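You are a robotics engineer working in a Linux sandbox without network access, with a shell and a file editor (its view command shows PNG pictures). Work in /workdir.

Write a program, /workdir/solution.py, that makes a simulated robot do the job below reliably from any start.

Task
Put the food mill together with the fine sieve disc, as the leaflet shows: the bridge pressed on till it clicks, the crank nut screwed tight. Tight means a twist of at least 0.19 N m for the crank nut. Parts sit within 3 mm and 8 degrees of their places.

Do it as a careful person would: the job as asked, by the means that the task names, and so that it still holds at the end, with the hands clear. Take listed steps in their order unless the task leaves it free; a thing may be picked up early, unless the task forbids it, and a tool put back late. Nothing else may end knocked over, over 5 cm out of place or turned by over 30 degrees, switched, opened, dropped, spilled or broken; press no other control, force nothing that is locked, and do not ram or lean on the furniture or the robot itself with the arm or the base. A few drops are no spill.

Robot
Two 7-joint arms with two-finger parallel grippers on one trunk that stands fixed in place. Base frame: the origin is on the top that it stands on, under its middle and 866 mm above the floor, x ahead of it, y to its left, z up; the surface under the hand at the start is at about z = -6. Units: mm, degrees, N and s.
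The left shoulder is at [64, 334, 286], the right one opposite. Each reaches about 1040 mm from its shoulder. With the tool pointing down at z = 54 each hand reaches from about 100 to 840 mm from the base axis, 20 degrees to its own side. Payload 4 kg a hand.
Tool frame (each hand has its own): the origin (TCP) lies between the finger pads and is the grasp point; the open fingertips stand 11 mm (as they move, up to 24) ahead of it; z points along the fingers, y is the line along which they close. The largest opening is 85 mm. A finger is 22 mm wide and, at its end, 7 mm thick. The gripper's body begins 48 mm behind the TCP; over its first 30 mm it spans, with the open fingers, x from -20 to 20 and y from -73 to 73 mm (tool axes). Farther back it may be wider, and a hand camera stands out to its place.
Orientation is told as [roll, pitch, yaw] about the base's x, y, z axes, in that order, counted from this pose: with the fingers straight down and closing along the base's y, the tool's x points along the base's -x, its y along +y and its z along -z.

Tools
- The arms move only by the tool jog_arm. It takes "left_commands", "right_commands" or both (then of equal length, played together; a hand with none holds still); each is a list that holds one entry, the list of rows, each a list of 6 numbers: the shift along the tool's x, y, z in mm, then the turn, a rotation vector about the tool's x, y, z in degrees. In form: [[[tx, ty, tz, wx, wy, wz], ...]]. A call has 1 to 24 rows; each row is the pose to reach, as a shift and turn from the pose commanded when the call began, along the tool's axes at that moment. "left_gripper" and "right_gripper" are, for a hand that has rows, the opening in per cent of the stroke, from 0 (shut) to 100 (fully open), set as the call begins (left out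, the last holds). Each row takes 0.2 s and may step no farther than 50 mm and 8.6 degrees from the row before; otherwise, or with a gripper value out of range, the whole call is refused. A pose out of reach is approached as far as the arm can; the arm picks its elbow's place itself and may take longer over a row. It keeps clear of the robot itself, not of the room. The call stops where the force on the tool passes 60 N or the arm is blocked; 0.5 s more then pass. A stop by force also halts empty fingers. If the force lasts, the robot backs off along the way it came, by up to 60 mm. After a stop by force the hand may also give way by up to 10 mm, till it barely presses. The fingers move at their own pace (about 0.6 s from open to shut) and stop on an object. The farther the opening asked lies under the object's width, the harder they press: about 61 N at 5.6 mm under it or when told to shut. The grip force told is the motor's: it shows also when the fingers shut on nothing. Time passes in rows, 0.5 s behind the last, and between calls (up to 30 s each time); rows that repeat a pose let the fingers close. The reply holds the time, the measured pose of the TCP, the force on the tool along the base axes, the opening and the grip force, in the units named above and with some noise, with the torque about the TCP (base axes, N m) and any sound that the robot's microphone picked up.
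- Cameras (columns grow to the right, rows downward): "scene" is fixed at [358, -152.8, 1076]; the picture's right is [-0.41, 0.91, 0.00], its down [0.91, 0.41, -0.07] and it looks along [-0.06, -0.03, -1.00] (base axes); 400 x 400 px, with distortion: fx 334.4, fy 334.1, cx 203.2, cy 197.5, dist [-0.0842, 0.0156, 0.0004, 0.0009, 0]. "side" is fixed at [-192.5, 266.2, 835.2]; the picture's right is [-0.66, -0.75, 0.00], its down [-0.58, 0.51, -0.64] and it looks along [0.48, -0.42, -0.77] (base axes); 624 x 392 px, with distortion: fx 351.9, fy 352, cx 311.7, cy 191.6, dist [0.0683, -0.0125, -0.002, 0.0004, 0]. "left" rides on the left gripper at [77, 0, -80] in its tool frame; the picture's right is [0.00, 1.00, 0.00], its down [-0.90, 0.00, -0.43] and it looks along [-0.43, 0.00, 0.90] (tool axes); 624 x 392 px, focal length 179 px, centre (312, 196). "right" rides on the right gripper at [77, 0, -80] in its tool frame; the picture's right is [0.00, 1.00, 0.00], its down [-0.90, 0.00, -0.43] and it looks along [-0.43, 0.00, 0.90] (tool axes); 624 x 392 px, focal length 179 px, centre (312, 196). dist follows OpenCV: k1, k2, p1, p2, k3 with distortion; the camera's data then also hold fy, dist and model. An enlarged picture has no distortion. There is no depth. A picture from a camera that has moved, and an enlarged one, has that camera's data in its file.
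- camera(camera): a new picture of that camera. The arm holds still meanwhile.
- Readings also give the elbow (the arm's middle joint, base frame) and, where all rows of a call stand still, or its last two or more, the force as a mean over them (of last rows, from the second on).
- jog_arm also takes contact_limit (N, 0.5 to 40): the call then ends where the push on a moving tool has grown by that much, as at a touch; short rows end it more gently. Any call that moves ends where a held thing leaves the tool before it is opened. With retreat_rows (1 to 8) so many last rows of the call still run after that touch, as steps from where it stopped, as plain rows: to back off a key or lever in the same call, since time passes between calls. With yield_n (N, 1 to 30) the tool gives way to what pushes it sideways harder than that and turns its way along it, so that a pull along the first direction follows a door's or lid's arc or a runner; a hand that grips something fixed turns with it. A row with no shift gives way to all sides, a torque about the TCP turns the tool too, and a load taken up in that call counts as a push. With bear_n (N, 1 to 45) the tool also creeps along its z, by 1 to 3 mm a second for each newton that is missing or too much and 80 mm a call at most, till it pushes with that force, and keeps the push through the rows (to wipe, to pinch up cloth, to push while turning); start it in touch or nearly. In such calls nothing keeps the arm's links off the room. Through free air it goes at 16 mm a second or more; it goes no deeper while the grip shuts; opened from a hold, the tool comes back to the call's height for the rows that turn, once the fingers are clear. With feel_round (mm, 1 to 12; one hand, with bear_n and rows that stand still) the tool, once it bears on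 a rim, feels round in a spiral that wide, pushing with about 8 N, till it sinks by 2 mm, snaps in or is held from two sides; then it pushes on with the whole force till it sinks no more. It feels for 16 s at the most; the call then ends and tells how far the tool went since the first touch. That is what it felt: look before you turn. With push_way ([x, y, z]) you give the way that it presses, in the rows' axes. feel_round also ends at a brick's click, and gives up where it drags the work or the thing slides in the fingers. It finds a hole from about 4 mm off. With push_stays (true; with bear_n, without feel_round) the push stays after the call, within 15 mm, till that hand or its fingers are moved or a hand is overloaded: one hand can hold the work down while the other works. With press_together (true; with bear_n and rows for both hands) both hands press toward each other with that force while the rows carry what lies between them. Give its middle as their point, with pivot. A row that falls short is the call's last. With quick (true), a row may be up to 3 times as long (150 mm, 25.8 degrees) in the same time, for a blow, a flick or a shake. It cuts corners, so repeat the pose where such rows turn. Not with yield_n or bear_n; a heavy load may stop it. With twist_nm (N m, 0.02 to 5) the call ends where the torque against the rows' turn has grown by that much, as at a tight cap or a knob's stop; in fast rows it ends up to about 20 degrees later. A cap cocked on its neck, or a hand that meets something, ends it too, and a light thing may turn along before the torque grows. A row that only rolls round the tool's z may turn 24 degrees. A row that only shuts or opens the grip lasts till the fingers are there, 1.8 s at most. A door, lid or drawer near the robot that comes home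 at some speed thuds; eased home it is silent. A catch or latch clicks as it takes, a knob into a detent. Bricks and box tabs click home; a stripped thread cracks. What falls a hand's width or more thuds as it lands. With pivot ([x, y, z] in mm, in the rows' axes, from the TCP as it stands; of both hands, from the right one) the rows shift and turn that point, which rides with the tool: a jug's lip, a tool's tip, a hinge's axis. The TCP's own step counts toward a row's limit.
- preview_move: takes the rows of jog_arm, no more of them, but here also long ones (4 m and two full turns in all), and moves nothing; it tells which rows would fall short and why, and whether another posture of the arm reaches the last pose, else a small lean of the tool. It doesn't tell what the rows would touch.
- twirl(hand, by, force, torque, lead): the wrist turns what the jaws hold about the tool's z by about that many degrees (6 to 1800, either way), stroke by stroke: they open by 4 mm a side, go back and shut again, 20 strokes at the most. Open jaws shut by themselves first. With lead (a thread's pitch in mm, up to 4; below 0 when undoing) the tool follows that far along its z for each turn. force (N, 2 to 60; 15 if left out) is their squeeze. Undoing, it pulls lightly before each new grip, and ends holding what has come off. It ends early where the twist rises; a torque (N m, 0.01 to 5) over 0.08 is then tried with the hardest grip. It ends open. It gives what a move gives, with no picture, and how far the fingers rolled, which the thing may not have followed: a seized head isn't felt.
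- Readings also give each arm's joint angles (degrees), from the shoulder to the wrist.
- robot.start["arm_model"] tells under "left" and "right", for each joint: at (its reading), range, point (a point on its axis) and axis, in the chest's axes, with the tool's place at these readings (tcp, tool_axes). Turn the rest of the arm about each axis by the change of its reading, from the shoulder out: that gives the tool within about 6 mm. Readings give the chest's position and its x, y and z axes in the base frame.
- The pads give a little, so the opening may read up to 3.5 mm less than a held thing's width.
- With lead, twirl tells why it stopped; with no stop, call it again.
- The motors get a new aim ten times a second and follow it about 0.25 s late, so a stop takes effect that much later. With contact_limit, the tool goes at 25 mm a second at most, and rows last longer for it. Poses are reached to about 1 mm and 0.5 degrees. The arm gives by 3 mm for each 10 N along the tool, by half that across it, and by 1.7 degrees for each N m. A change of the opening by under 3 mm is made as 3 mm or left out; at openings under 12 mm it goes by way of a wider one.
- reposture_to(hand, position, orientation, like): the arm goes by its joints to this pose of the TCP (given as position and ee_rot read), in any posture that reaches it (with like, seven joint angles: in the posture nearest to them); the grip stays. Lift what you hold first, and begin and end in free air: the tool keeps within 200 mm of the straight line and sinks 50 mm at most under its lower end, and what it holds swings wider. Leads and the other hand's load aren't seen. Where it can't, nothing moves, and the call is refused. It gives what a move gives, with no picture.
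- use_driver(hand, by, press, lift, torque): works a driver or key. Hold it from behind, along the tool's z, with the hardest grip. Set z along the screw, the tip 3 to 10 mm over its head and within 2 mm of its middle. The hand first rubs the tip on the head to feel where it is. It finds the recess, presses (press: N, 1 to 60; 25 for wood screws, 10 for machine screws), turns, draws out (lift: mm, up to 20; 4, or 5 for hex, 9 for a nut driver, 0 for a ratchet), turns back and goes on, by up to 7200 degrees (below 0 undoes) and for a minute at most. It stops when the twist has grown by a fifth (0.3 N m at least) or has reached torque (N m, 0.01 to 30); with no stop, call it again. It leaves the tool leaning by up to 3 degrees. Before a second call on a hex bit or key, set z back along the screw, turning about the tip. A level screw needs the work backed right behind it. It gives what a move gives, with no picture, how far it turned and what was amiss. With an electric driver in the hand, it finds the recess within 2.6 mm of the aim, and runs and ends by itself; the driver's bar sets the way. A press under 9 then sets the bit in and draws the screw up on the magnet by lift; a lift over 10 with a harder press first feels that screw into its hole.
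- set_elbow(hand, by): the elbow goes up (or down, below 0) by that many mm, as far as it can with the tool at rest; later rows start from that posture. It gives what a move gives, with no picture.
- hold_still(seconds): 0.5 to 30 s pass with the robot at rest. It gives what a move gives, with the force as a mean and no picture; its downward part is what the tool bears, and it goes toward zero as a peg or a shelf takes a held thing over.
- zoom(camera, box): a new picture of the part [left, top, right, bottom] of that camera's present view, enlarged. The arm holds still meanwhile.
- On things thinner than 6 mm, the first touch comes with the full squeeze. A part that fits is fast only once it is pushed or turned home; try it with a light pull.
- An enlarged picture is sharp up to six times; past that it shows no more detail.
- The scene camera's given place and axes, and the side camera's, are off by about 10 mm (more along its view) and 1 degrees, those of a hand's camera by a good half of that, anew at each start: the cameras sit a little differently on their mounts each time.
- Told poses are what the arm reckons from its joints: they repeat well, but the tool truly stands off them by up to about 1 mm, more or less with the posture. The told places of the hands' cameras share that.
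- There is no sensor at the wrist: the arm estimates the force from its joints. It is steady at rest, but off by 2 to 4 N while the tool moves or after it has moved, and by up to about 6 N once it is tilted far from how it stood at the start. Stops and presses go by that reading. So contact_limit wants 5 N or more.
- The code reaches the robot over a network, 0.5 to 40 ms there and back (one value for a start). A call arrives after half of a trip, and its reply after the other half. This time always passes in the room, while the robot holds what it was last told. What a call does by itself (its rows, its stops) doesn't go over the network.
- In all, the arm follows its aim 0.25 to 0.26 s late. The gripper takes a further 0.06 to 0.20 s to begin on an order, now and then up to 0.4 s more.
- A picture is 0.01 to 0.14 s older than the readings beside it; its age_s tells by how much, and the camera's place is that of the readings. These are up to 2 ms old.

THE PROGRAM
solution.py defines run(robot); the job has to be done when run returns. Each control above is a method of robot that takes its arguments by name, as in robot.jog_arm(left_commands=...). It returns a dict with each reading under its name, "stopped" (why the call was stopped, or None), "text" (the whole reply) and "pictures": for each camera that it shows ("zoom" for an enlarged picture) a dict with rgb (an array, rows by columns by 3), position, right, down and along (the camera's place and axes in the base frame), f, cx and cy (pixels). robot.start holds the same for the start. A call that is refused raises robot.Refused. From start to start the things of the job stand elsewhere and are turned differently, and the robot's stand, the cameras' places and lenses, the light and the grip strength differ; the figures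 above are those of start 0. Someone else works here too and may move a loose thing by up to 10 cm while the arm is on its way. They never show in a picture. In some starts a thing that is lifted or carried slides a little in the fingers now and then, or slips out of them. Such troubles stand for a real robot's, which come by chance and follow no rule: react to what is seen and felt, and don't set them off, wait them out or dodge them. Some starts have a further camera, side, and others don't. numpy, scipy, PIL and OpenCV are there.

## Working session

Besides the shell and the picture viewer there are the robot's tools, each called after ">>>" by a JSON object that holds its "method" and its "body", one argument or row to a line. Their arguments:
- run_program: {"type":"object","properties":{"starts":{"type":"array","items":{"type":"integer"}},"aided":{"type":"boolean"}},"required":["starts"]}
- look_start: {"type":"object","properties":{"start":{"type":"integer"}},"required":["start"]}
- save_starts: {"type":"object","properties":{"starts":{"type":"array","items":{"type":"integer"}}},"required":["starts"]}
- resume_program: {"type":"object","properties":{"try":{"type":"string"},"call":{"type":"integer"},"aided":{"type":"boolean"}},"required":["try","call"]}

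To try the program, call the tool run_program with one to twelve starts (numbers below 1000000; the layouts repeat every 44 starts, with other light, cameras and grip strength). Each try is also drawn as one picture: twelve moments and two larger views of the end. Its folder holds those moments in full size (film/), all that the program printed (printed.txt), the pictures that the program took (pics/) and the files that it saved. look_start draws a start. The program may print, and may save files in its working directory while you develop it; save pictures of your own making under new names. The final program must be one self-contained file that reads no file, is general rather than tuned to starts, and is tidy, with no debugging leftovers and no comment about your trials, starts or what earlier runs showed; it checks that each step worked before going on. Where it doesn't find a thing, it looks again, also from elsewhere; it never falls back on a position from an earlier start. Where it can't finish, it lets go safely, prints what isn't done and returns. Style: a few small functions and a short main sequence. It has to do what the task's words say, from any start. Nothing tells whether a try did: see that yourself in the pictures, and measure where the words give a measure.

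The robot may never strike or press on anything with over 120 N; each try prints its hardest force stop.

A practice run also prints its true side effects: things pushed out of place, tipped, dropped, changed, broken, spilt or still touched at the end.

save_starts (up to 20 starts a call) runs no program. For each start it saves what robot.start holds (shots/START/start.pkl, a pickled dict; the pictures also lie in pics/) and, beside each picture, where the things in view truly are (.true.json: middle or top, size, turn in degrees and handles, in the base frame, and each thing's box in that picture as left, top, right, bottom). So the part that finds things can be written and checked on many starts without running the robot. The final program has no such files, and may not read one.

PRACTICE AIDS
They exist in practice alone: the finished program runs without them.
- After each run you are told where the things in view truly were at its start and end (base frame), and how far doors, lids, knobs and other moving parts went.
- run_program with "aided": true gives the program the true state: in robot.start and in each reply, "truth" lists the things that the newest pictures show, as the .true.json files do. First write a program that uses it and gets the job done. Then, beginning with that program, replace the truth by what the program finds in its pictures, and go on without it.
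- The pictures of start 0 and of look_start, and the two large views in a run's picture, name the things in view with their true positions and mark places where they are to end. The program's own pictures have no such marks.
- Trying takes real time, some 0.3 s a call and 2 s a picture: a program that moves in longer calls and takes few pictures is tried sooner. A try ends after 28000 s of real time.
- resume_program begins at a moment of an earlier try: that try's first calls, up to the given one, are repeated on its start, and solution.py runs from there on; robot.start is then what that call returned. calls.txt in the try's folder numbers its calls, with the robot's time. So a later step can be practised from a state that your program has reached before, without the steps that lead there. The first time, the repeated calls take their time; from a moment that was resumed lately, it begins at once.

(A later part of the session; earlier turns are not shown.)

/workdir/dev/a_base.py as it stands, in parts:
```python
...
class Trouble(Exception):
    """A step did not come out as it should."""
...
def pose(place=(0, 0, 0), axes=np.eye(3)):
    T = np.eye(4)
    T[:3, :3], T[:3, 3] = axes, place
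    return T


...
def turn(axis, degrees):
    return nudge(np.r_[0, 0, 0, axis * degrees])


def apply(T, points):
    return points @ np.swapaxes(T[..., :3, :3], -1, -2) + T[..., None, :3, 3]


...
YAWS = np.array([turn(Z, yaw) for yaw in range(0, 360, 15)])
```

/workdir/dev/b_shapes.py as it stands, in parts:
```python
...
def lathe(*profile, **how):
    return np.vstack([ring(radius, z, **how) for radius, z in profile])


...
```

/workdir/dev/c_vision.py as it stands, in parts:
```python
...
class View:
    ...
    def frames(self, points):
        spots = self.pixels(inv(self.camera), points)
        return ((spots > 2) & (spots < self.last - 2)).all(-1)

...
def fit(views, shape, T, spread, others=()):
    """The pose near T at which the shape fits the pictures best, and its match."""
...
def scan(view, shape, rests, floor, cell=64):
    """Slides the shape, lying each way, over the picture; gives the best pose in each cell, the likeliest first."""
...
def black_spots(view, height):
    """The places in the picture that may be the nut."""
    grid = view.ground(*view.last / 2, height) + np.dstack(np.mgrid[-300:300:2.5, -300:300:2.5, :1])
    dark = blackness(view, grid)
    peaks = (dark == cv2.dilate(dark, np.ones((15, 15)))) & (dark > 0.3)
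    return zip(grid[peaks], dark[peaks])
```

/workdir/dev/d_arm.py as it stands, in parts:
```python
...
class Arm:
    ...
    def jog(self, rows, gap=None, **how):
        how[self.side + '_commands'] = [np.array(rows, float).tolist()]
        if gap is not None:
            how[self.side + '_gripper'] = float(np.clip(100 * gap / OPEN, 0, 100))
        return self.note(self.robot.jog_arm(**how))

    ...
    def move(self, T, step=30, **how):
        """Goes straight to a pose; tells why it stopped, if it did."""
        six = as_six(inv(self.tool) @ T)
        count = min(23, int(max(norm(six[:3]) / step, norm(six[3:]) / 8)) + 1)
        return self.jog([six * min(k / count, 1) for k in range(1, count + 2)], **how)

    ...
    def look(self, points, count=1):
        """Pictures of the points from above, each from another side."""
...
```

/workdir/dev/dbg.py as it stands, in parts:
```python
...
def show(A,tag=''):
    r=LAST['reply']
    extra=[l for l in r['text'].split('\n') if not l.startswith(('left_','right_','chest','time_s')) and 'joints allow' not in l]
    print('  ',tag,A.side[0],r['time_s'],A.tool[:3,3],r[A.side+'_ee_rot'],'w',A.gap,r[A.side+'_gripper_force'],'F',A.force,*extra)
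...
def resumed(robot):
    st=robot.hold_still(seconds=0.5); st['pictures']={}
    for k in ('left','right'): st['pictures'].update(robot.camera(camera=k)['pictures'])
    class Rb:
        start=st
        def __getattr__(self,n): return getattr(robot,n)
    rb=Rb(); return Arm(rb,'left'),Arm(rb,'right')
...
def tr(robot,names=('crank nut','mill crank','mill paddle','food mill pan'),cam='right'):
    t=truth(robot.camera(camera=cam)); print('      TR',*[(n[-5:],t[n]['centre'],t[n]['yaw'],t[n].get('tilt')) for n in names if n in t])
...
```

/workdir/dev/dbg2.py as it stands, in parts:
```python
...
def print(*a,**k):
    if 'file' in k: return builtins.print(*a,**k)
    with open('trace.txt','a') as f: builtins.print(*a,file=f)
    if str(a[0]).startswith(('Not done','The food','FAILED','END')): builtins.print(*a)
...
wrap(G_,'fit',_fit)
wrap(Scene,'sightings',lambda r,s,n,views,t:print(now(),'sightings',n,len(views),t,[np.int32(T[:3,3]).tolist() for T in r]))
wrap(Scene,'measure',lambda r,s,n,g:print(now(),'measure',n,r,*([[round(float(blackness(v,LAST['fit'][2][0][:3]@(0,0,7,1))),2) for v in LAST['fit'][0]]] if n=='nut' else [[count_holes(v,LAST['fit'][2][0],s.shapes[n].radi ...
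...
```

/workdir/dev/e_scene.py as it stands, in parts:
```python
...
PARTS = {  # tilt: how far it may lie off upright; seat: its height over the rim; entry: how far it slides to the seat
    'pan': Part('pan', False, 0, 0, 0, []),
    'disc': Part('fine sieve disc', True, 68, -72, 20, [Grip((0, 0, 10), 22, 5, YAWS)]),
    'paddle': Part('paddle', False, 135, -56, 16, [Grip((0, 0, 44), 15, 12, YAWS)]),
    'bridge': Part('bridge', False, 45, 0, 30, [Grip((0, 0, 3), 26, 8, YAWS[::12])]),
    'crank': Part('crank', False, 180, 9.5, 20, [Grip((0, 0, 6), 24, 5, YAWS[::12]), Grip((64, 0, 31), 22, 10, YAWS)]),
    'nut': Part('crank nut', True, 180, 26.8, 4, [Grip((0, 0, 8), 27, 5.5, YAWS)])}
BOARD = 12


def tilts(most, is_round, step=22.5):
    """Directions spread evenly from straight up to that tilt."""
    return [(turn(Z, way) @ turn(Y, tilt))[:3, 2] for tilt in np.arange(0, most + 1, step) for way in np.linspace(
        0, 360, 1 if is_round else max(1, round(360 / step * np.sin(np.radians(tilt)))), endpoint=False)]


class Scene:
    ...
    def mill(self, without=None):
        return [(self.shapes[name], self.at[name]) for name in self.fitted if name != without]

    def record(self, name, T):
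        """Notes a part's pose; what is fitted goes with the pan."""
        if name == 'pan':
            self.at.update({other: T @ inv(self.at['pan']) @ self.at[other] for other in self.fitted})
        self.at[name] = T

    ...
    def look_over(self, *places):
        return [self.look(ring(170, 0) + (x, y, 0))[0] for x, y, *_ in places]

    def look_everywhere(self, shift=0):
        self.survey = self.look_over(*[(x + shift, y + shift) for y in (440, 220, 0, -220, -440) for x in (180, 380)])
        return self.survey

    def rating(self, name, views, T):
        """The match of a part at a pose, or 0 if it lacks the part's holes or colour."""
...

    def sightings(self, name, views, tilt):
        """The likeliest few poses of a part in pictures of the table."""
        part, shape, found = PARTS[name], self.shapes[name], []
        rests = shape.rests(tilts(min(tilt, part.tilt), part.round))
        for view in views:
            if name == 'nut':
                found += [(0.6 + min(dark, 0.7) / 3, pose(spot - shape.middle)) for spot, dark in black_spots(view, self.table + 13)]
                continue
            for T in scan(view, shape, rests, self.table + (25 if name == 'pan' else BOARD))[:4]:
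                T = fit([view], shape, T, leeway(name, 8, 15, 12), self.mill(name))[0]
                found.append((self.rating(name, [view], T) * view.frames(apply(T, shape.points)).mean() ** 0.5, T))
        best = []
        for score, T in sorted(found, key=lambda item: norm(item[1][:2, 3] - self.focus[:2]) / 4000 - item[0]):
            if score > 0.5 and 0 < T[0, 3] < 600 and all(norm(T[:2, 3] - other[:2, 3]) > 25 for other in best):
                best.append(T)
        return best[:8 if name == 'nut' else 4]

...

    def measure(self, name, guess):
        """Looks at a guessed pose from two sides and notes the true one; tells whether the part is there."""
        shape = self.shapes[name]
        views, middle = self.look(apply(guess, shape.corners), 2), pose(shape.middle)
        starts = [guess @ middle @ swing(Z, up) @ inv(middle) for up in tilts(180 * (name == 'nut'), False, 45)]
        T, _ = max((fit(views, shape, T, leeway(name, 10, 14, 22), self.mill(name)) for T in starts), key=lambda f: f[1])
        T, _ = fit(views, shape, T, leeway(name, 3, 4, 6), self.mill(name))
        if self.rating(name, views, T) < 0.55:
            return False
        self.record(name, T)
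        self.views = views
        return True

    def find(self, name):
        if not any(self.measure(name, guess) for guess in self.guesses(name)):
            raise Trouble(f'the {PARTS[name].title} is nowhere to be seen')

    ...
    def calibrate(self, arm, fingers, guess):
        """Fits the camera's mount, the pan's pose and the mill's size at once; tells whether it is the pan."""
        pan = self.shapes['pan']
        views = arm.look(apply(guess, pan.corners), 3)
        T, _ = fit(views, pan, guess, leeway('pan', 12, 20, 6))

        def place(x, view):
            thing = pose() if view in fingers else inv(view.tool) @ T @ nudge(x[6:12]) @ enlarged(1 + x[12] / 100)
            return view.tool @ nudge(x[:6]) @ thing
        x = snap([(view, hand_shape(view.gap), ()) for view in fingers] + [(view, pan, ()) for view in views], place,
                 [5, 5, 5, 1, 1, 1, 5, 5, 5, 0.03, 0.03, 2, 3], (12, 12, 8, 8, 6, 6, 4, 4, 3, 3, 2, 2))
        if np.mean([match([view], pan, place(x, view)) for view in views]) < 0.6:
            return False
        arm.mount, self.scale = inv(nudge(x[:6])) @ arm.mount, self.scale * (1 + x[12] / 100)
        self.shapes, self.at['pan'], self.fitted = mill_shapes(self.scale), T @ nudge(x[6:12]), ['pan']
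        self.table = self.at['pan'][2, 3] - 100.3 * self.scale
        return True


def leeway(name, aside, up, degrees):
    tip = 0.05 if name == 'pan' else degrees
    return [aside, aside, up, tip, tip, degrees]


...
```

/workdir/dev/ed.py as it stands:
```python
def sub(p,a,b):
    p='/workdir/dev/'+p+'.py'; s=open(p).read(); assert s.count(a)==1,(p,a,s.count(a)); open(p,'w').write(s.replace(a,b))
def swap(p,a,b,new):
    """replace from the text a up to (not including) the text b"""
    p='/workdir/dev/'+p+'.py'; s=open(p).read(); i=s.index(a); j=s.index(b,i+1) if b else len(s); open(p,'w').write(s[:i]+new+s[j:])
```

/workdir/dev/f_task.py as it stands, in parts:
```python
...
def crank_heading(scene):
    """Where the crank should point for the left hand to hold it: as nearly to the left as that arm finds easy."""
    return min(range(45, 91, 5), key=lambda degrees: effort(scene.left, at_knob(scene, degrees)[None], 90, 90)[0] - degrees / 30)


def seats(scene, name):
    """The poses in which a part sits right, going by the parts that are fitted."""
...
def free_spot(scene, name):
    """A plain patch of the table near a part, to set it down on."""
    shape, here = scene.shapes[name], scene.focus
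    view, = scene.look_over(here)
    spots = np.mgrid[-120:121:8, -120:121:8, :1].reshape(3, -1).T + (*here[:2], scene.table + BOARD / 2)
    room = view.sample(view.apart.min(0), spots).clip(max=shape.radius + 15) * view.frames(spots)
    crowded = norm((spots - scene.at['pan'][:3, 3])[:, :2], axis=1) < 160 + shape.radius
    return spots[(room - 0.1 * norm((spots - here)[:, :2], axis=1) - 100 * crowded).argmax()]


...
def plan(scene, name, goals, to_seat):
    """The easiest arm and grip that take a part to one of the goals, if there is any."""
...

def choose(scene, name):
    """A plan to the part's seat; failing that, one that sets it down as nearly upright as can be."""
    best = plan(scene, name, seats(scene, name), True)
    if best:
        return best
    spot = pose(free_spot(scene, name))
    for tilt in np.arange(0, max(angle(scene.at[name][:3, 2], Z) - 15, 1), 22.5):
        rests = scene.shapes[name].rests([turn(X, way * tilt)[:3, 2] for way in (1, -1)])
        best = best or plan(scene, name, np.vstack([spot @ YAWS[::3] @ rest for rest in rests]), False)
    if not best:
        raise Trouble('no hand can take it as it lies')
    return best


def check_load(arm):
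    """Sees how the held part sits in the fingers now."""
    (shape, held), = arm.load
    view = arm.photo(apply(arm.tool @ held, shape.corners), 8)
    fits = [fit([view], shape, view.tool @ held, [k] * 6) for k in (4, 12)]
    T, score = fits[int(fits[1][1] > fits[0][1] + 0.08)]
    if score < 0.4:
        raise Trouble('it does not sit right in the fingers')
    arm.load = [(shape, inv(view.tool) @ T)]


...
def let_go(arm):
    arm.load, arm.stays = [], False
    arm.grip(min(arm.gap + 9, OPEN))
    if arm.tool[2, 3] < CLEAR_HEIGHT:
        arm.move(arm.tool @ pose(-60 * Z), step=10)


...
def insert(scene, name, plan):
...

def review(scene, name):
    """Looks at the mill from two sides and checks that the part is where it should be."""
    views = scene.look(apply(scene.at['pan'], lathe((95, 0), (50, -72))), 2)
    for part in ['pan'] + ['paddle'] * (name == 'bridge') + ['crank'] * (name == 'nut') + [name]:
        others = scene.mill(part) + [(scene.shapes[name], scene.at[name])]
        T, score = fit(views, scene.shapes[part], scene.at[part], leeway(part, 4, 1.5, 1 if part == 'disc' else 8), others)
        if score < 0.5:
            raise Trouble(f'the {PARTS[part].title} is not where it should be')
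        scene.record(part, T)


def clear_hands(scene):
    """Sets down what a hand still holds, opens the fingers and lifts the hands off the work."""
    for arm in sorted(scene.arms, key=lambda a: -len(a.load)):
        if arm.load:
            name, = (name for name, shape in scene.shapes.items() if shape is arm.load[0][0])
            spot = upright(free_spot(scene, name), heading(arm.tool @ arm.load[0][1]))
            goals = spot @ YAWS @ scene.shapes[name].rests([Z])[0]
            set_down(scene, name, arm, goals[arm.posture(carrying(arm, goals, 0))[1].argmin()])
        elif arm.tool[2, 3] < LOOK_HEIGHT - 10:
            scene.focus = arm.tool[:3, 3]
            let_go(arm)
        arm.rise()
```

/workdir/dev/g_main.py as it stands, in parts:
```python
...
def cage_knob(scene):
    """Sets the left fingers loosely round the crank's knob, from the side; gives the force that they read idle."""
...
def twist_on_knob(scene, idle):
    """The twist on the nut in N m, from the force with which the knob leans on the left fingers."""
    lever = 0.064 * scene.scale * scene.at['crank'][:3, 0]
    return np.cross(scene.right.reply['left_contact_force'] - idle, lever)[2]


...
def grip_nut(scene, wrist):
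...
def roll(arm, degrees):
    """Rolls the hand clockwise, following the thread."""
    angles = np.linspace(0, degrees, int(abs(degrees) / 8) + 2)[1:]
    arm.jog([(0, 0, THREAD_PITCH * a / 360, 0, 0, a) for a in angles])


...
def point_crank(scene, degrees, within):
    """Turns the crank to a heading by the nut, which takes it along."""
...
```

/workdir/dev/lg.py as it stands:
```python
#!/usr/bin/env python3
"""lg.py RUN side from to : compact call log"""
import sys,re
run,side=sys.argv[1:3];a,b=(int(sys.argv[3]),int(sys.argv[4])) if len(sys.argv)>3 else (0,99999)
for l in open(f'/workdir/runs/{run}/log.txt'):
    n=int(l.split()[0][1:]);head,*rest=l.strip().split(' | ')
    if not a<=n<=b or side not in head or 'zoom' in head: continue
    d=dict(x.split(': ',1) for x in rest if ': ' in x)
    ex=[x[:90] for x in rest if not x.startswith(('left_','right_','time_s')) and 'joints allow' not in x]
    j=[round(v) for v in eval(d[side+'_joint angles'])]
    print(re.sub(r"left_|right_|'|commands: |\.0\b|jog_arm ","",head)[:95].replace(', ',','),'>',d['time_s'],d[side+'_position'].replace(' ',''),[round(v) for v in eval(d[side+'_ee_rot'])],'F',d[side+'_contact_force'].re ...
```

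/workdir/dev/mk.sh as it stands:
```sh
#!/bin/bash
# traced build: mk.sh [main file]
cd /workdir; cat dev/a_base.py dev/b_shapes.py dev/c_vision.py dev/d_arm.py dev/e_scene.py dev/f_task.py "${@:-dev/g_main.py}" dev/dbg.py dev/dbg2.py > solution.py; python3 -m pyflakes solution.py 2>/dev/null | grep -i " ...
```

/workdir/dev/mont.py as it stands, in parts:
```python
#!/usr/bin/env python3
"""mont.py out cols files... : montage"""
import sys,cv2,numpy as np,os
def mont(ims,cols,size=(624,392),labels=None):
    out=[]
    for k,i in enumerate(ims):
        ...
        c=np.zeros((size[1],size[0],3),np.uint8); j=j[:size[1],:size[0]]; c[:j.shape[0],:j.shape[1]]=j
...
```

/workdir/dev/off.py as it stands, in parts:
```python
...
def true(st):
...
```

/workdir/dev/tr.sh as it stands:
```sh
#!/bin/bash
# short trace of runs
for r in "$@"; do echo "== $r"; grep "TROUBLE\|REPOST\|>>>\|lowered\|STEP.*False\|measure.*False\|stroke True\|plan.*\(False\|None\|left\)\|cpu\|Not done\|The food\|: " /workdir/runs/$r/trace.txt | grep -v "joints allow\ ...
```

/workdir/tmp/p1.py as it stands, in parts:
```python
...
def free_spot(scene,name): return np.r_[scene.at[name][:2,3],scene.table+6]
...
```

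```bash
cd /workdir && cat > tmp/x.py <<'E'
import sys; sys.path.insert(0,'dev')
from ed import *
swap('f_task','def choose(','def check_load(','''def choose(scene, name):
    """A plan to the part's seat; failing that, one that sets it down upright, or else with its top toward an arm."""
    best = plan(scene, name, seats(scene, name), True)
    if best:
        return best
    spots = pose(free_spot(scene, name)) @ YAWS
    for tilt in (0, 20, 90, 112, 135):
        rests = scene.shapes[name].rests([turn(X, way * tilt)[:3, 2] for way in (1, -1)])
        best = best or plan(scene, name, np.vstack([spots[::3 if tilt < 90 else 12] @ rest for rest in rests]), False)
    if not best:
        raise Trouble('no hand can take it as it lies')
    return best


''')
E
python3 tmp/x.py; (timeout 550 python3 tmp/p1.py 0 17 13 & timeout 550 python3 tmp/p1.py  37 39 7; wait); python3 - <<'E'
exec(open('/workdir/dev/off.py').read())
for st in (7,37,17,18,35,39,40):
    t=true(st); print(st,t['crank nut'])
print([ (k,v['size'],v['centre']) for k,v in true(7).items()])
E
```

```text
0 90 dis r0/0 pad r21/0,r40/52>0,r44/56>20 bri r0/0 cra r0/0,r15/55>20,r45/45>0,r13/47>135 nut r8/8,r38/53>0,r22/46>112 20s
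37 90 dis l8/8 pad l21/0,r45/45>0,r42/55>20 bri l0/0 cra l0/0,l38/52>0,r45/45>0,r13/47>135 nut l0/0,NONE,l22/46>112 21s
39 80 dis r0/0 pad r21/0,r47/45>0,l42/55>20 bri r0/0 cra l0/0,l52/37>0,r45/45>0,r13/47>135 nut l0/0,NONE,l15/31>135 20s
17 90 dis r0/0 pad r21/0,r47/45>0,l42/55>20 bri r0/0 cra r0/0,r0/0>90,r38/53>0,r13/47>135 nut r15/15,r38/53>0,l15/53>112 21s
7 90 dis l15/15 pad l21/0,r56/52>0,r51/48>20 bri r0/0 cra r0/0,l45/45>0,r45/45>0,r13/47>135 nut l0/0,l38/53>0,r15/53>112 19s
13 90 dis l15/15 pad l21/0,r38/53>0,l12/15>90 bri l0/0 cra l0/0,l52/37>0,r45/45>0,r13/47>135 nut l0/0,r52/38>0,r22/46>112 19s
7 {'name': 'crank nut', 'centre': [207.0, -93.0, 10.0], 'size': [26.0, 26.0, 13.0], 'yaw': -101.0, 'tilt': 90, 'foot_top_z': [-7.0, 27.0], 'box': [210, 69, 224, 80]}
37 {'name': 'crank nut', 'centre': [162.0, -203.0, 6.0], 'size': [28.0, 28.0, 14.0], 'yaw': 56.0, 'tilt': 90, 'foot_top_z': [-12.0, 25.0], 'box': [74, 0, 99, 17]}
17 {'name': 'crank nut', 'centre': [242.0, -299.0, 9.0], 'size': [27.0, 27.0, 13.0], 'yaw': -128.0, 'tilt': 45, 'foot_top_z': [-8.0, 26.0]}
18 {'name': 'crank nut', 'centre': [117.0, -209.0, 5.0], 'size': [27.0, 27.0, 13.0], 'yaw': 22.0, 'tilt': 43, 'foot_top_z': [-11.0, 22.0]}
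35 {'name': 'crank nut', 'centre': [202.0, -324.0, 3.0], 'size': [27.0, 27.0, 13.0], 'yaw': 111.0, 'tilt': 57, 'foot_top_z': [-15.0, 22.0]}
39 {'name': 'crank nut', 'centre': [118.0, -192.0, 9.0], 'size': [27.0, 27.0, 13.0], 'yaw': 120.0, 'tilt': 49, 'foot_top_z': [-8.0, 27.0]}
40 {'name': 'crank nut', 'centre': [187.0, -86.0, 6.0], 'size': [27.0, 27.0, 14.0], 'yaw': -30.0, 'tilt': 20, 'foot_top_z': [-6.0, 19.0], 'box': [119, 32, 139, 51]}Traceback (most recent call last):
  File "<stdin>", line 4, in <module>
KeyError: 'size'
```

```bash
cd /workdir && cat > tmp/x.py <<'E'
import sys; sys.path.insert(0,'dev')
from ed import *
sub('f_task',"    shape, here = scene.shapes[name], scene.focus\n","    shape, here = scene.shapes[name], scene.focus.clip((280, -400, 0), (360, 400, 0))\n")
sub('f_task',"np.mgrid[-120:121:8, -120:121:8, :1].reshape(3, -1).T + (*here[:2], scene.table + BOARD / 2)","np.mgrid[-80:81:8, -120:121:8, :1].reshape(3, -1).T + here + (scene.table + BOARD / 2) * Z")
swap('f_task','def review(','def clear_hands(','''def review(scene, name):
    """Looks at the mill from two sides and checks that the part is where it should be; paddle and crank may have turned."""
    views = scene.look(apply(scene.at['pan'], lathe((95, 0), (50, -72))), 2)
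    for part in ['pan'] + ['paddle'] * (name == 'bridge') + ['crank'] * (name == 'nut') + [name]:
        others = scene.mill(part) + [(scene.shapes[name], scene.at[name])]
        for yaw in YAWS if part in ('paddle', 'crank') else YAWS[:1]:
            T, score = fit(views, scene.shapes[part], scene.at[part] @ yaw, leeway(part, 4, 1.5, 1 if part == 'disc' else 8), others)
            if score > 0.5:
                scene.record(part, T)
                break
        else:
            scene.focus = scene.at['pan'][:3, 3]
            scene.find('pan')
            raise Trouble(f'the {PARTS[part].title} is not where it should be')


''')
swap('e_scene','    def sightings(','    def measure(','''    def sightings(self, name, views, tilt, height=BOARD):
        """The likeliest few poses of a part in the pictures, lying at that height over the table."""
        part, shape, floor, found = PARTS[name], self.shapes[name], self.table + height, []
        rests = shape.rests(tilts(min(tilt, part.tilt), part.round))
        for view in views:
            if name == 'nut':
                found += [(0.6 + min(dark, 0.7) / 3, pose(spot - shape.middle)) for spot, dark in black_spots(view, floor + 1)]
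                continue
            for T in scan(view, shape, rests, floor + 13 * (name == 'pan'))[:4]:
                T = fit([view], shape, T, leeway(name, 8, 15, 12), self.mill(name))[0]
                found.append((self.rating(name, [view], T) * view.frames(apply(T, shape.points)).mean() ** 0.5, T))
        best = []
        for score, T in sorted(found, key=lambda item: norm(item[1][:2, 3] - self.focus[:2]) / 4000 - item[0]):
            if score > 0.5 and 0 < T[0, 3] < 600 and all(norm(T[:2, 3] - other[:2, 3]) > 25 for other in best):
                best.append(T)
        return best[:8 if name == 'nut' else 4]

    def guesses(self, name):
        """Where a part may be: where it was, near the last trouble, in the survey, then in a new one from elsewhere."""
        if name in self.at:
            yield self.at[name]
            views = self.look_over(self.focus)
            for height in (BOARD, PAN_HEIGHT * self.scale):
                yield from self.sightings(name, views, 180, height)
        else:
            yield from self.sightings(name, self.survey or self.look_everywhere(), 45)
        yield from self.sightings(name, self.look_everywhere(-25), 180)

''')
sub('e_scene',"BOARD = 12\n","BOARD, PAN_HEIGHT = 12, 100.3\n")
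sub('e_scene',"- 100.3 * self.scale","- PAN_HEIGHT * self.scale")
E
python3 tmp/x.py; cat >> dev/dbg2.py <<'E'
def undo_test(scene):
    """dev only: measures the twist that it takes to move the nut on and back"""
    review(scene,'nut'); point_crank(scene,crank_heading(scene),12); idle=cage_knob(scene); grip_nut(scene,-100); o=[]
    for k in range(14):
        roll(scene.right,-5); o.append(round(float(twist_on_knob(scene,idle)),3))
    print('UNDO: ',o); LAST.pop('rolls')
    let_go(scene.right); let_go(scene.left)
E
echo "STEPS.append(('undo test', lambda s: undo_test(s)))" > tmp/undo.py; bash dev/mk.sh dev/g_main.py tmp/undo.py; timeout 200 python3 tmp/p1.py 0
```

```text
0 90 dis r0/0 pad r21/0,r40/52>0,r44/56>20 bri r0/0 cra r0/0,r15/55>20,r45/45>0,r13/47>135 nut r8/8,r38/53>0,r22/46>112 19s
```

>>> {"method": "run_program", "body": {
  "starts": [48,51,39,37]
}}

```text
start 48: the program crashed; ended at 294 s after 144 calls; force stops 0; side effects: none; picture: runs/028_start48/film.png
truly, at the start (base frame, mm): food mill pan middle [279.0, 198.0, 54.0], turned -95.0 degrees; fine sieve disc middle [198.0, 395.0, 26.0], turned -114.0 degrees; mill paddle middle [300.0, -11.0, 52.0], turned 161.0 degrees; mill crank middle [269.0, -141.0, 39.0], turned -92.0 degrees; mill bridge middle [364.0, -81.0, 23.0], turned -92.0 degrees; crank nut middle [107.0, -181.0, 5.0], turned -177.0 degrees; nutcracker lever middle [635.0, 336.0, 210.0], turned to -0.0 degrees (shut 0.0, open 62.0); citrus press lever middle [652.0, 586.0, 339.0], turned to -0.0 degrees (shut 0.0, open 65.0); coarse sieve disc middle [357.0, 519.0, 26.0], turned -92.0 degrees; food mill leaflet middle [549.0, 49.0, 131.0], turned -93.0 degrees; food mill left board middle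 [297.0, 466.0, 4.0], turned -92.0 degrees; nutcracker middle [603.0, 338.0, 36.0], turned -92.0 degrees; food mill right board middle [276.0, -77.0, 18.0], turned -92.0 degrees; nut mill crank middle [662.0, -75.0, 95.0], turned to 0.0 degrees (shut 0.0, open 360.0); hazelnut cup middle [220.0, -282.0, 36.0], turned -122.0 degrees; citrus press middle [611.0, 587.0, 98.0], turned -92.0 degrees
truly, at the end (base frame, mm): food mill pan middle [279.0, 199.0, 54.0], turned -95.0 degrees; fine sieve disc middle [325.0, 195.0, 42.0], turned 108.0 degrees; mill paddle middle [316.0, 111.0, 19.0], turned 158.0 degrees; mill crank middle [269.0, -141.0, 39.0], turned -92.0 degrees; mill bridge middle [365.0, -81.0, 23.0], turned -93.0 degrees; crank nut middle [107.0, -181.0, 5.0], turned -177.0 degrees; food mill right board middle [276.0, -77.0, 18.0], turned -92.0 degrees; food mill leaflet middle [549.0, 49.0, 131.0], turned -93.0 degrees; oat cup middle [214.0, -442.0, 36.0], turned -122.0 degrees; muesli bowl middle [413.0, -416.0, 24.0], turned 88.0 degrees; hazelnut cup middle [220.0, -282.0, 36.0], turned -122.0 degrees; oat flaker crank middle [647.0, -454.0, 95.0], turned to 0.0 degrees (shut 0.0, open 360.0)
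truly, parts that move: nutcracker lever turns from 0 (shut) to 62 (open) degrees: -0 at the start, -0 to -0 on the way, -0 at the end; citrus press lever turns from 0 (shut) to 65 (open) degrees: -0 at the start, -0 to -0 on the way, -0 at the end; nut mill crank turns from 0 (shut) to 360 (open) degrees: 0 at the start, 0 to 0 on the way, 0 at the end; oat flaker crank turns from 0 (shut) to 360 (open) degrees: 0 at the start, 0 to 0 on the way, 0 at the end
Traceback (most recent call last):
  File "solution.py", line 1262, in run
    t0=time.process_time(); _run(Count(robot)); print('cpu %.0f'%(time.process_time()-t0))
                            ~~~~^^^^^^^^^^^^^^
  File "solution.py", line 1141, in run
    while to_do and attempt(scene, *to_do[0]):
                    ~~~~~~~^^^^^^^^^^^^^^^^^^
  File "solution.py", line 1208, in g
    r=f(*a,**k)
  File "solution.py", line 1130, in attempt
    step(scene)
    ~~~~^^^^^^^
  File "solution.py", line 977, in put_on
    scene.find(name)
    ~~~~~~~~~~^^^^^^
  File "solution.py", line 676, in find
    if not any(self.measure(name, guess) for guess in self.guesses(name)):
           ~~~^^^^^^^^^^^^^^^^^^^^^^^^^^^^^^^^^^^^^^^^^^^^^^^^^^^^^^^^^^^
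  File "solution.py", line 676, in <genexpr>
    if not any(self.measure(name, guess) for guess in self.guesses(name)):
                                                      ~~~~~~~~~~~~^^^^^^
  File "solution.py", line 657, in guesses
    yield from self.sightings(name, views, 180, height)
               ~~~~~~~~~~~~~~^^^^^^^^^^^^^^^^^^^^^^^^^^
  File "solution.py", line 1209, in g
    if after: after(r,*a,**k)
              ~~~~~^^^^^^^^^^
TypeError: <lambda>() takes 5 positional arguments but 6 were given

start 51: the program ran to its end; ended at 1446 s after 755 calls; force stops 0; side effects: none; picture: runs/028_start51/film.png
truly, at the start (base frame, mm): food mill pan middle [374.0, 115.0, 51.0], turned -88.0 degrees; fine sieve disc middle [231.0, 338.0, 25.0], turned -49.0 degrees; mill paddle middle [350.0, -121.0, 51.0], turned 172.0 degrees; mill crank middle [347.0, -214.0, 39.0], turned -92.0 degrees; mill bridge middle [435.0, -152.0, 24.0], turned -92.0 degrees; crank nut middle [203.0, -102.0, 10.0], turned -85.0 degrees; food mill leaflet middle [619.0, -49.0, 130.0], turned -94.0 degrees; food mill right board middle [353.0, -150.0, 19.0], turned -92.0 degrees; hazelnut cup middle [299.0, -355.0, 35.0], turned -122.0 degrees; muesli bowl middle [493.0, -487.0, 26.0], turned 88.0 degrees; nutcracker lever middle [713.0, 266.0, 224.0], turned to -0.0 degrees (shut 0.0, open 62.0); oat flaker crank middle [727.0, -524.0, 95.0], turned to 0.0 degrees (shut 0.0, open 360.0); oat cup middle [294.0, -515.0, 35.0], turned -122.0 degrees
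truly, at the end (base frame, mm): food mill pan middle [372.0, 120.0, 51.0], turned -89.0 degrees; fine sieve disc middle [416.0, 120.0, 39.0], turned 33.0 degrees; mill paddle middle [416.0, 132.0, 75.0], turned 0.0 degrees; mill crank middle [413.0, 152.0, 123.0], turned 96.0 degrees; mill bridge middle [416.0, 120.0, 97.0], turned -89.0 degrees; crank nut middle [416.0, 121.0, 120.0], turned -62.0 degrees; juice glass middle [317.0, 589.0, 43.0], turned 88.0 degrees; oat cup middle [294.0, -515.0, 35.0], turned -122.0 degrees; coarse sieve disc middle [423.0, 445.0, 25.0], turned -96.0 degrees; muesli bowl middle [493.0, -487.0, 26.0], turned 88.0 degrees; citrus press lever middle [721.0, 516.0, 326.0], turned to -0.0 degrees (shut 0.0, open 65.0); food mill left board middle [355.0, 398.0, 4.0], turned -96.0 degrees; hazelnut cup middle [299.0, -355.0, 35.0], turned -122.0 degrees; raclette pan middle [337.0, 789.0, 9.0], turned -2.0 degrees; raclette pan middle [239.0, 792.0, 9.0], turned -2.0 degrees; raclette pan middle [435.0, 786.0, 9.0], turned -2.0 degrees
truly, parts that move: nutcracker lever turns from 0 (shut) to 62 (open) degrees: -0 at the start, -0 to -0 on the way, -0 at the end; oat flaker crank turns from 0 (shut) to 360 (open) degrees: 0 at the start, 0 to 0 on the way, 0 at the end; citrus press lever turns from 0 (shut) to 65 (open) degrees: -0 at the start, -0 to -0 on the way, -0 at the end
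The food mill is put together.

start 39: the program ran to its end; ended at 626 s after 342 calls; force stops 0; side effects: fm right board tipped; fm right board on the floor; muesli bowl was pushed out of place; picture: runs/028_start39/film.png
truly, at the start (base frame, mm): food mill pan middle [299.0, 91.0, 51.0], turned 93.0 degrees; fine sieve disc middle [222.0, 306.0, 25.0], turned 133.0 degrees; mill paddle middle [241.0, -122.0, 59.0], turned -76.0 degrees; mill crank middle [269.0, -247.0, 39.0], turned -96.0 degrees; mill bridge middle [368.0, -198.0, 24.0], turned -96.0 degrees; crank nut middle [118.0, -192.0, 9.0], turned 120.0 degrees; nutcracker lever middle [668.0, 199.0, 215.0], turned to -0.0 degrees (shut 0.0, open 62.0); food mill leaflet middle [549.0, -74.0, 130.0], turned -96.0 degrees; food mill right board middle [281.0, -188.0, 18.0], turned -96.0 degrees; citrus press lever middle [700.0, 447.0, 335.0], turned to -0.0 degrees (shut 0.0, open 65.0); nutcracker middle [636.0, 203.0, 36.0], turned -96.0 degrees; food mill left board middle [339.0, 353.0, 3.0], turned -96.0 degrees; hazelnut cup middle [211.0, -389.0, 35.0], turned -126.0 degrees; coarse sieve disc middle [403.0, 399.0, 25.0], turned -96.0 degrees
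truly, at the end (base frame, mm): food mill pan middle [299.0, 91.0, 51.0], turned 94.0 degrees; fine sieve disc middle [255.0, 88.0, 39.0], turned -121.0 degrees; mill paddle middle [258.0, 99.0, 75.0], turned -14.0 degrees; mill crank middle [569.0, -602.0, 8.0], turned 88.0 degrees; mill bridge middle [405.0, 55.0, 1.0], turned 29.0 degrees; crank nut middle [117.0, -192.0, 9.0], turned 118.0 degrees; juice glass middle [300.0, 551.0, 40.0], turned 84.0 degrees; oat cup middle [181.0, -537.0, 35.0], turned -135.0 degrees; hazelnut cup middle [211.0, -389.0, 35.0], turned -126.0 degrees; coarse sieve disc middle [403.0, 399.0, 25.0], turned -96.0 degrees; oat flaker crank middle [625.0, -590.0, 94.0], turned to -0.0 degrees (shut 0.0, open 360.0); raclette pan middle [336.0, 749.0, 8.0], turned -6.0 degrees; raclette pan middle [433.0, 739.0, 8.0], turned -6.0 degrees; raclette pan middle [238.0, 760.0, 8.0], turned -6.0 degrees; food mill left board middle [339.0, 353.0, 3.0], turned -96.0 degrees
truly, parts that move: nutcracker lever turns from 0 (shut) to 62 (open) degrees: -0 at the start, -0 to -0 on the way, -0 at the end; citrus press lever turns from 0 (shut) to 65 (open) degrees: -0 at the start, -0 to -0 on the way, -0 at the end; oat flaker crank turns from 0 (shut) to 360 (open) degrees: 0 at the start, 0 to 0 on the way, -0 at the end
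Not done: put on the bridge; press the bridge till it clicks; put on the crank; put on the crank nut; screw the crank nut tight; turn the crank away from the handle; undo test

start 37: the program crashed; ended at 259 s after 137 calls; force stops 0; side effects: none; picture: runs/028_start37/film.png
truly, at the start (base frame, mm): food mill pan middle [362.0, 145.0, 49.0], turned -94.0 degrees; fine sieve disc middle [271.0, 410.0, 21.0], turned 84.0 degrees; mill paddle middle [292.0, -49.0, 56.0], turned -74.0 degrees; mill crank middle [325.0, -180.0, 37.0], turned -93.0 degrees; mill bridge middle [421.0, -122.0, 21.0], turned -93.0 degrees; crank nut middle [162.0, -203.0, 6.0], turned 56.0 degrees; nutcracker lever middle [704.0, 288.0, 216.0], turned to -0.0 degrees (shut 0.0, open 62.0); food mill right board middle [334.0, -117.0, 15.0], turned -93.0 degrees; food mill leaflet middle [604.0, -2.0, 126.0], turned -95.0 degrees; hazelnut cup middle [274.0, -321.0, 31.0], turned -123.0 degrees; nut mill crank middle [719.0, -123.0, 91.0], turned to 0.0 degrees (shut 0.0, open 360.0); muesli bowl middle [464.0, -458.0, 21.0], turned 87.0 degrees; food mill left board middle [351.0, 421.0, -1.0], turned -89.0 degrees
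truly, at the end (base frame, mm): food mill pan middle [362.0, 145.0, 49.0], turned -94.0 degrees; fine sieve disc middle [357.0, 366.0, 21.0], turned 83.0 degrees; mill paddle middle [292.0, -49.0, 56.0], turned -74.0 degrees; mill crank middle [325.0, -180.0, 37.0], turned -93.0 degrees; mill bridge middle [421.0, -122.0, 21.0], turned -93.0 degrees; crank nut middle [162.0, -203.0, 6.0], turned 56.0 degrees; food mill left board middle [351.0, 421.0, -1.0], turned -89.0 degrees; coarse sieve disc middle [414.0, 477.0, 21.0], turned -89.0 degrees; juice glass middle [319.0, 622.0, 36.0], turned 87.0 degrees; oat cup middle [264.0, -480.0, 31.0], turned -123.0 degrees; muesli bowl middle [464.0, -458.0, 21.0], turned 87.0 degrees; hazelnut cup middle [274.0, -321.0, 31.0], turned -123.0 degrees
truly, parts that move: nutcracker lever turns from 0 (shut) to 62 (open) degrees: -0 at the start, -0 to -0 on the way, -0 at the end; nut mill crank turns from 0 (shut) to 360 (open) degrees: 0 at the start, 0 to 0 on the way, 0 at the end; oat flaker crank turns from 0 (shut) to 360 (open) degrees: 0 at the start, 0 to 0 on the way, 0 at the end
Traceback (most recent call last):
  File "solution.py", line 1262, in run
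    t0=time.process_time(); _run(Count(robot)); print('cpu %.0f'%(time.process_time()-t0))
                            ~~~~^^^^^^^^^^^^^^
  File "solution.py", line 1141, in run
    while to_do and attempt(scene, *to_do[0]):
                    ~~~~~~~^^^^^^^^^^^^^^^^^^
  File "solution.py", line 1208, in g
    r=f(*a,**k)
  File "solution.py", line 1130, in attempt
    step(scene)
    ~~~~^^^^^^^
  File "solution.py", line 977, in put_on
    scene.find(name)
    ~~~~~~~~~~^^^^^^
  File "solution.py", line 676, in find
    if not any(self.measure(name, guess) for guess in self.guesses(name)):
           ~~~^^^^^^^^^^^^^^^^^^^^^^^^^^^^^^^^^^^^^^^^^^^^^^^^^^^^^^^^^^^
  File "solution.py", line 676, in <genexpr>
    if not any(self.measure(name, guess) for guess in self.guesses(name)):
                                                      ~~~~~~~~~~~~^^^^^^
  File "solution.py", line 657, in guesses
    yield from self.sightings(name, views, 180, height)
               ~~~~~~~~~~~~~~^^^^^^^^^^^^^^^^^^^^^^^^^^
  File "solution.py", line 1209, in g
    if after: after(r,*a,**k)
              ~~~~~^^^^^^^^^^
TypeError: <lambda>() takes 5 positional arguments but 6 were given
```

```bash
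cd /workdir; sed -i "s/lambda r,s,n,views,t:print(now(),'sightings',n,len(views),t,/lambda r,s,n,views,*t:print(now(),'sightings',n,len(views),t,/" dev/dbg2.py; grep -a -A12 "STEP put in the paddle" runs/028_start39/trace.txt | cut -c1-190; W=200 bash dev/tr.sh 028_start39 | head -20
```

```text
[  378 #189] STEP put in the paddle True
[  378 #189] sightings bridge 10 45 [[366, -196, 20]]
   fit [  408 #196] measure bridge 0.29 [ 371.5 -191.3    7.4] up[ 3.3 21.4] h-92.3 d [-2.7 -0.7 -3.6 -0.8 -2.2 -1.6]
[  408 #196] measure bridge False
[  458 #231] sightings bridge 10 180 [[403, 56, -5]]
   fit [  488 #238] measure bridge 0.84 [404.4  54.5  -3.8] up[ 0.2 -0.4] h-151.2 d [ 0.   0.   0.   0.1 -0.   0. ]
[  488 #238] measure bridge True
[  488 #238] plan bridge True None
[  491 #241] plan bridge False None
[  491 #241] plan bridge False None
[  491 #241] plan bridge False None
[  491 #241] plan bridge False None
[  491 #241] plan bridge False None
== 028_start39
[  222 #108] lowered -0.1 off [-0.3 -0.8 -0.1  0.2 -0.1 -0. ] F [2.  0.6 1.2]
   >>> [  282 #135] jog_arm  stopped in row 6 (right hand): the held thing left the tool; the commanded pose is now the measured one
[  284 #135] TROUBLE it slipped out of the fingers ['insert', 'hover', 'travel', 'rise', 'move', 'jog', '_n', 'note']
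put in the paddle: it slipped out of the fingers
   >>> [  320 #158] jog_arm  heard: thud
   >>> [  333 #164] jog_arm  heard: thud
[  364 #179] lowered 0.1 off [ 0.3  0.6  0.1 -0.2 -0.1 -0. ] F [2.1 0.4 0.7]
[  408 #196] measure bridge False
[  488 #238] plan bridge True None
[  491 #241] plan bridge False None
[  491 #241] plan bridge False None
[  491 #241] plan bridge False None
[  491 #241] plan bridge False None
[  491 #241] plan bridge False None
[  491 #241] TROUBLE no hand can take it as it lies ['_run_code', '<module>', 'run', 'run', 'attempt', 'put_on', 'choose']
put on the bridge: no hand can take it as it lies
[  499 #247] plan bridge True None
[  502 #250] plan bridge False None
[  502 #250] plan bridge False None
```

View /workdir/runs/028_start39/film.png

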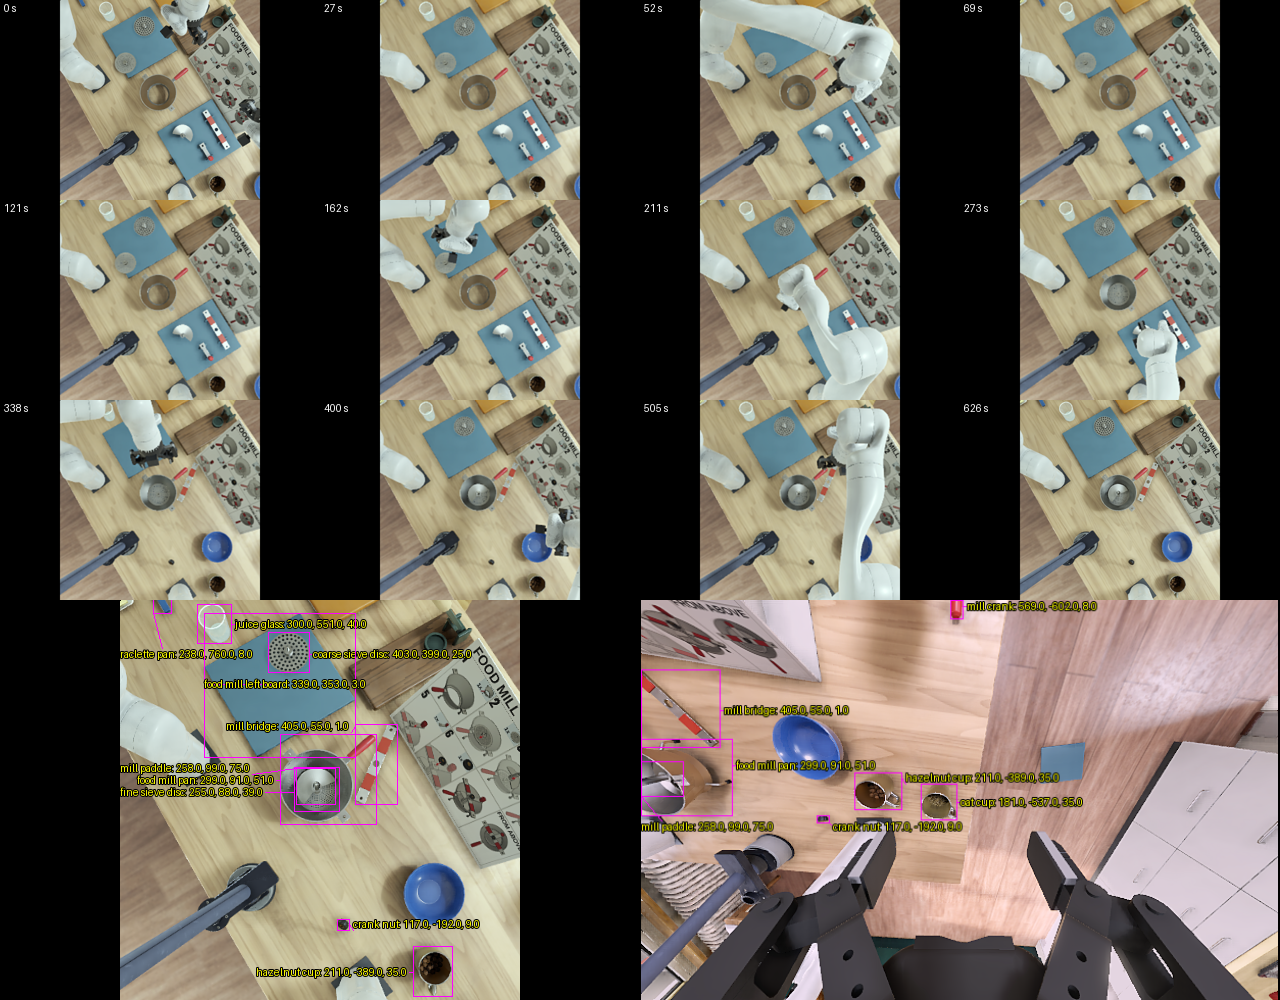

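```bash
cd /workdir && grep -a "paddle" runs/028_start39/trace.txt | head -22 | cut -c1-170; python3 dev/lg.py 028_start39 right 129 135 | cut -c1-170; python3 dev/lg.py 028_start39 right 148 165 | cut -c1-200; ls runs/028_start39/ov1[2-6]*
```

```text
[  240 #119] sightings paddle 10 45 [[230, -124, 23], [229, 305, 19], [223, 336, 25], [224, 279, 25]]
   fit [  265 #125] measure paddle 0.89 [ 230.6 -125.1   22.4] up[-0.3 -0. ] h-76.3 d [-0. -0. -0.  0. -0. -0.]
[  265 #125] measure paddle True
[  265 #125] plan paddle True ('right', array([ 0. ,  0. , 54.1]), 'lean 0/0', '[255.5  88.6  39.6] up[0. 0.] h-15.0')
   fit [  273 #129] still_there paddle 0.89 [ 230.8 -125.1   22.8] up[-0.3 -0.1] h-75.9 d [0.1 0.2 0.3 0.  0.1 0.3]
   fit [  282 #134] check_load paddle 0.87 [ 230.9 -125.1   54.1] up[-0.3 -0.3] h-76.8 d [-0.3 -0.2  0.8  0.   0.3 -0.7]
[  282 #134] picked paddle 14.1 of 14.3 slid [-0.3 -0.2  0.8  0.   0.3 -0.7]
put in the paddle: it slipped out of the fingers
   fit [  297 #144] measure paddle 0.85 [ 230.4 -125.3   27.4] up[-0.6  2.5] h-76.0 d [-0.  0. -0.  0.  0.  0.]
[  297 #144] measure paddle True
[  297 #144] plan paddle True ('right', array([ 0. ,  0. , 54.1]), 'lean 3/0', '[255.5  88.6  39.6] up[0. 0.] h-15.0')
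   fit [  305 #148] still_there paddle 0.92 [ 230.3 -124.8   27.7] up[-0.6  2.4] h-76.5 d [-0.5  0.1  0.3  0.1  0.1 -0.5]
   fit [  314 #153] check_load paddle 0.87 [ 228.7 -123.9   58.3] up[4.2 0.7] h-76.9 d [-1.6 -2.3  0.6 -4.9  3.1 -0.5]
[  314 #153] picked paddle 14.1 of 14.3 slid [-1.6 -2.3  0.6 -4.9  3.1 -0.5]
   fit [  352 #173] check_load paddle 0.44 [251.9  87.7 154.5] up[4.7 1.7] h-16.2 d [-2.4 -1.8 -2.9 -2.8  4.  -1.8]
   fit [  352 #173] check_load paddle 0.83 [250.7  84.3 152.1] up[7.3 8. ] h-11.2 d [-2.7 -5.4 -5.4 -9.4  5.3  3.5]
   fit [  357 #175] check_load paddle 0.86 [253.7  88.4  67.2] up[0.4 0. ] h-13.6 d [ 0.  -0.   0.2 -0.   0.   0.1]
   fit [  378 #189] review paddle 0.83 [255.1  88.5  38.7] up[-0.2 -0.3] h-13.5 d [-0.   0.7 -1.3  0.3 -0.2  0.4]
[  378 #189] STEP put in the paddle True
#130 {contact_limit: 8,commands: (15,[0.3,0.1,68.9,0.2,-0,-0.1])} > 276.8 [230.8,-125.5,77.1] [0, 0, 164] F [3.4,-1.1,0.5] w 28.0
#131 {commands: (3,[0,0,0,0,0,0]),gripper: 20.34893717508841} > 278.1 [230.8,-125.5,77.1] [0, 0, 164] F [3.4,-1.1,0.4] w 17.3
#132 {commands: (3,[0,0,0,0,0,0]),gripper: 0} > 279.7 [230.8,-125.4,77.1] [0, 0, 164] F [3.4,-0.6,0.8] w 14.1
#133 {commands: (7,[0.2,-0.1,-30,0,-0,-0])} > 281.6 [230.9,-125.6,107.3] [0, 0, 164] F [4.0,1.7,-1.4] w 14.1
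#135 {commands: (7,[0.5,-0.2,-102.7,0,-0,-0])} > 283.6 [231.3,-125.0,198.1] [0, 0, 164] F [1.1,0.6,-0.2] w 0.0 stopped in row 6 (right hand): the held thing left the tool
#149 {contact_limit: 8,commands: (15,[0.1,-0.8,69.4,0.2,0.1,0.4])} > 308.9 [229.9,-122.3,82.1] [2, 1, 164] F [2.5,0.8,0.6] w 28.5
#150 {commands: (3,[0,0,0,0,0,0]),gripper: 20.34893717508841} > 310.3 [229.9,-122.3,82.1] [2, 1, 164] F [2.4,0.7,0.7] w 17.6
#151 {commands: (3,[0,0,0,0,0,0]),gripper: 0} > 311.6 [229.8,-122.7,82.1] [2, 1, 164] F [1.1,-1.0,1.2] w 14.1
#152 {commands: (8,[0.7,1.1,-30,-0,0,0])} > 314.5 [230.3,-122.4,112.0] [2, 2, 164] F [3.2,1.4,-8.8] w 14.1
#154 {commands: (6,[3.2,3.8,-97.9,-0,0,0])} > 316.7 [230.1,-122.6,209.6] [2, 1, 164] F [3.5,0.5,-10.7] w 14.1
#155 {commands: (9,[-35.8,-207.5,-8.5,5.4,5.2,-61.5])} > 319.2 [254.1,86.2,209.3] [1, 5, -135] F [4.2,-0.1,-10.1] w 14.1
#156 {commands: (2,[0.2,-0.8,-0.7,0.6,0.5,-0.2])} > 320.1 [253.9,87.0,210.1] [0, 6, -134] F [1.5,-0.2,-8.0] w 14.1
#158 {commands: (21,[-351,516.9,-186.1,-2.2,-5.3,41.5])} > 326.2 [365.8,-537.9,356.0] [0, 1, -176] F [1.5,0.5,-10.0] w 14.1 heard: thud
#159 {commands: (2,[-48.5,38.6,-15,-0.5,-0.8,4.1])} > 327.2 [320.1,-579.9,370.7] [0, 0, 180] F [1.7,1.3,-10.5] w 14.1
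#160 {commands: (2,[-0.1,0.1,0.7,-0.2,0.3,-0])} > 328.1 [320.0,-579.3,369.5] [0, 0, 180] F [3.2,0.8,-10.4] w 14.1
runs/028_start39/ov125_measure_paddle.jpg
runs/028_start39/ov129_still_there_paddle.jpg
runs/028_start39/ov134_check_load_paddle.jpg
runs/028_start39/ov144_measure_paddle.jpg
runs/028_start39/ov148_still_there_paddle.jpg
runs/028_start39/ov153_check_load_paddle.jpg
runs/028_start39/ov157_still_there_pan.jpg
runs/028_start39/ov167_measure_pan.jpg
```

```bash
cd /workdir && sed -n 149,153p runs/028_start39/calls.txt | cut -c1-120; cat > tmp/exp5.py <<'E'
def run(robot):
    L,R=resumed(robot); T=R.tool.copy(); show(R,'start')
    def lift(tag):
        for h in (3,6,9,12):
            R.move(pose(h*Z)@T0,step=2); show(R,tag+' up%d'%h); print('      torque',R.reply['right_ft_torque'])
        tr(robot,('mill paddle','food mill right board'))
        R.move(T0,step=2); show(R,'down')
    T0=T
    lift('a')
    for a in (20,-20,0):
        R.move(T@turn(Z,a)); show(R,'twist%d'%a); print('      torque',R.reply['right_ft_torque'])
        tr(robot,('mill paddle','food mill right board'))
    lift('b')
    R.jog(np.zeros((6,6)),bear_n=12,yield_n=2); show(R,'press'); T0=R.tool.copy()
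    lift('c')
    print('END')
E
bash dev/mk.sh dev/g_main.py tmp/exp5.py
```

```text
149 308.9 s jog_arm
150 310.3 s jog_arm
151 311.6 s jog_arm
152 314.5 s jog_arm
153 314.5 s zoom
```

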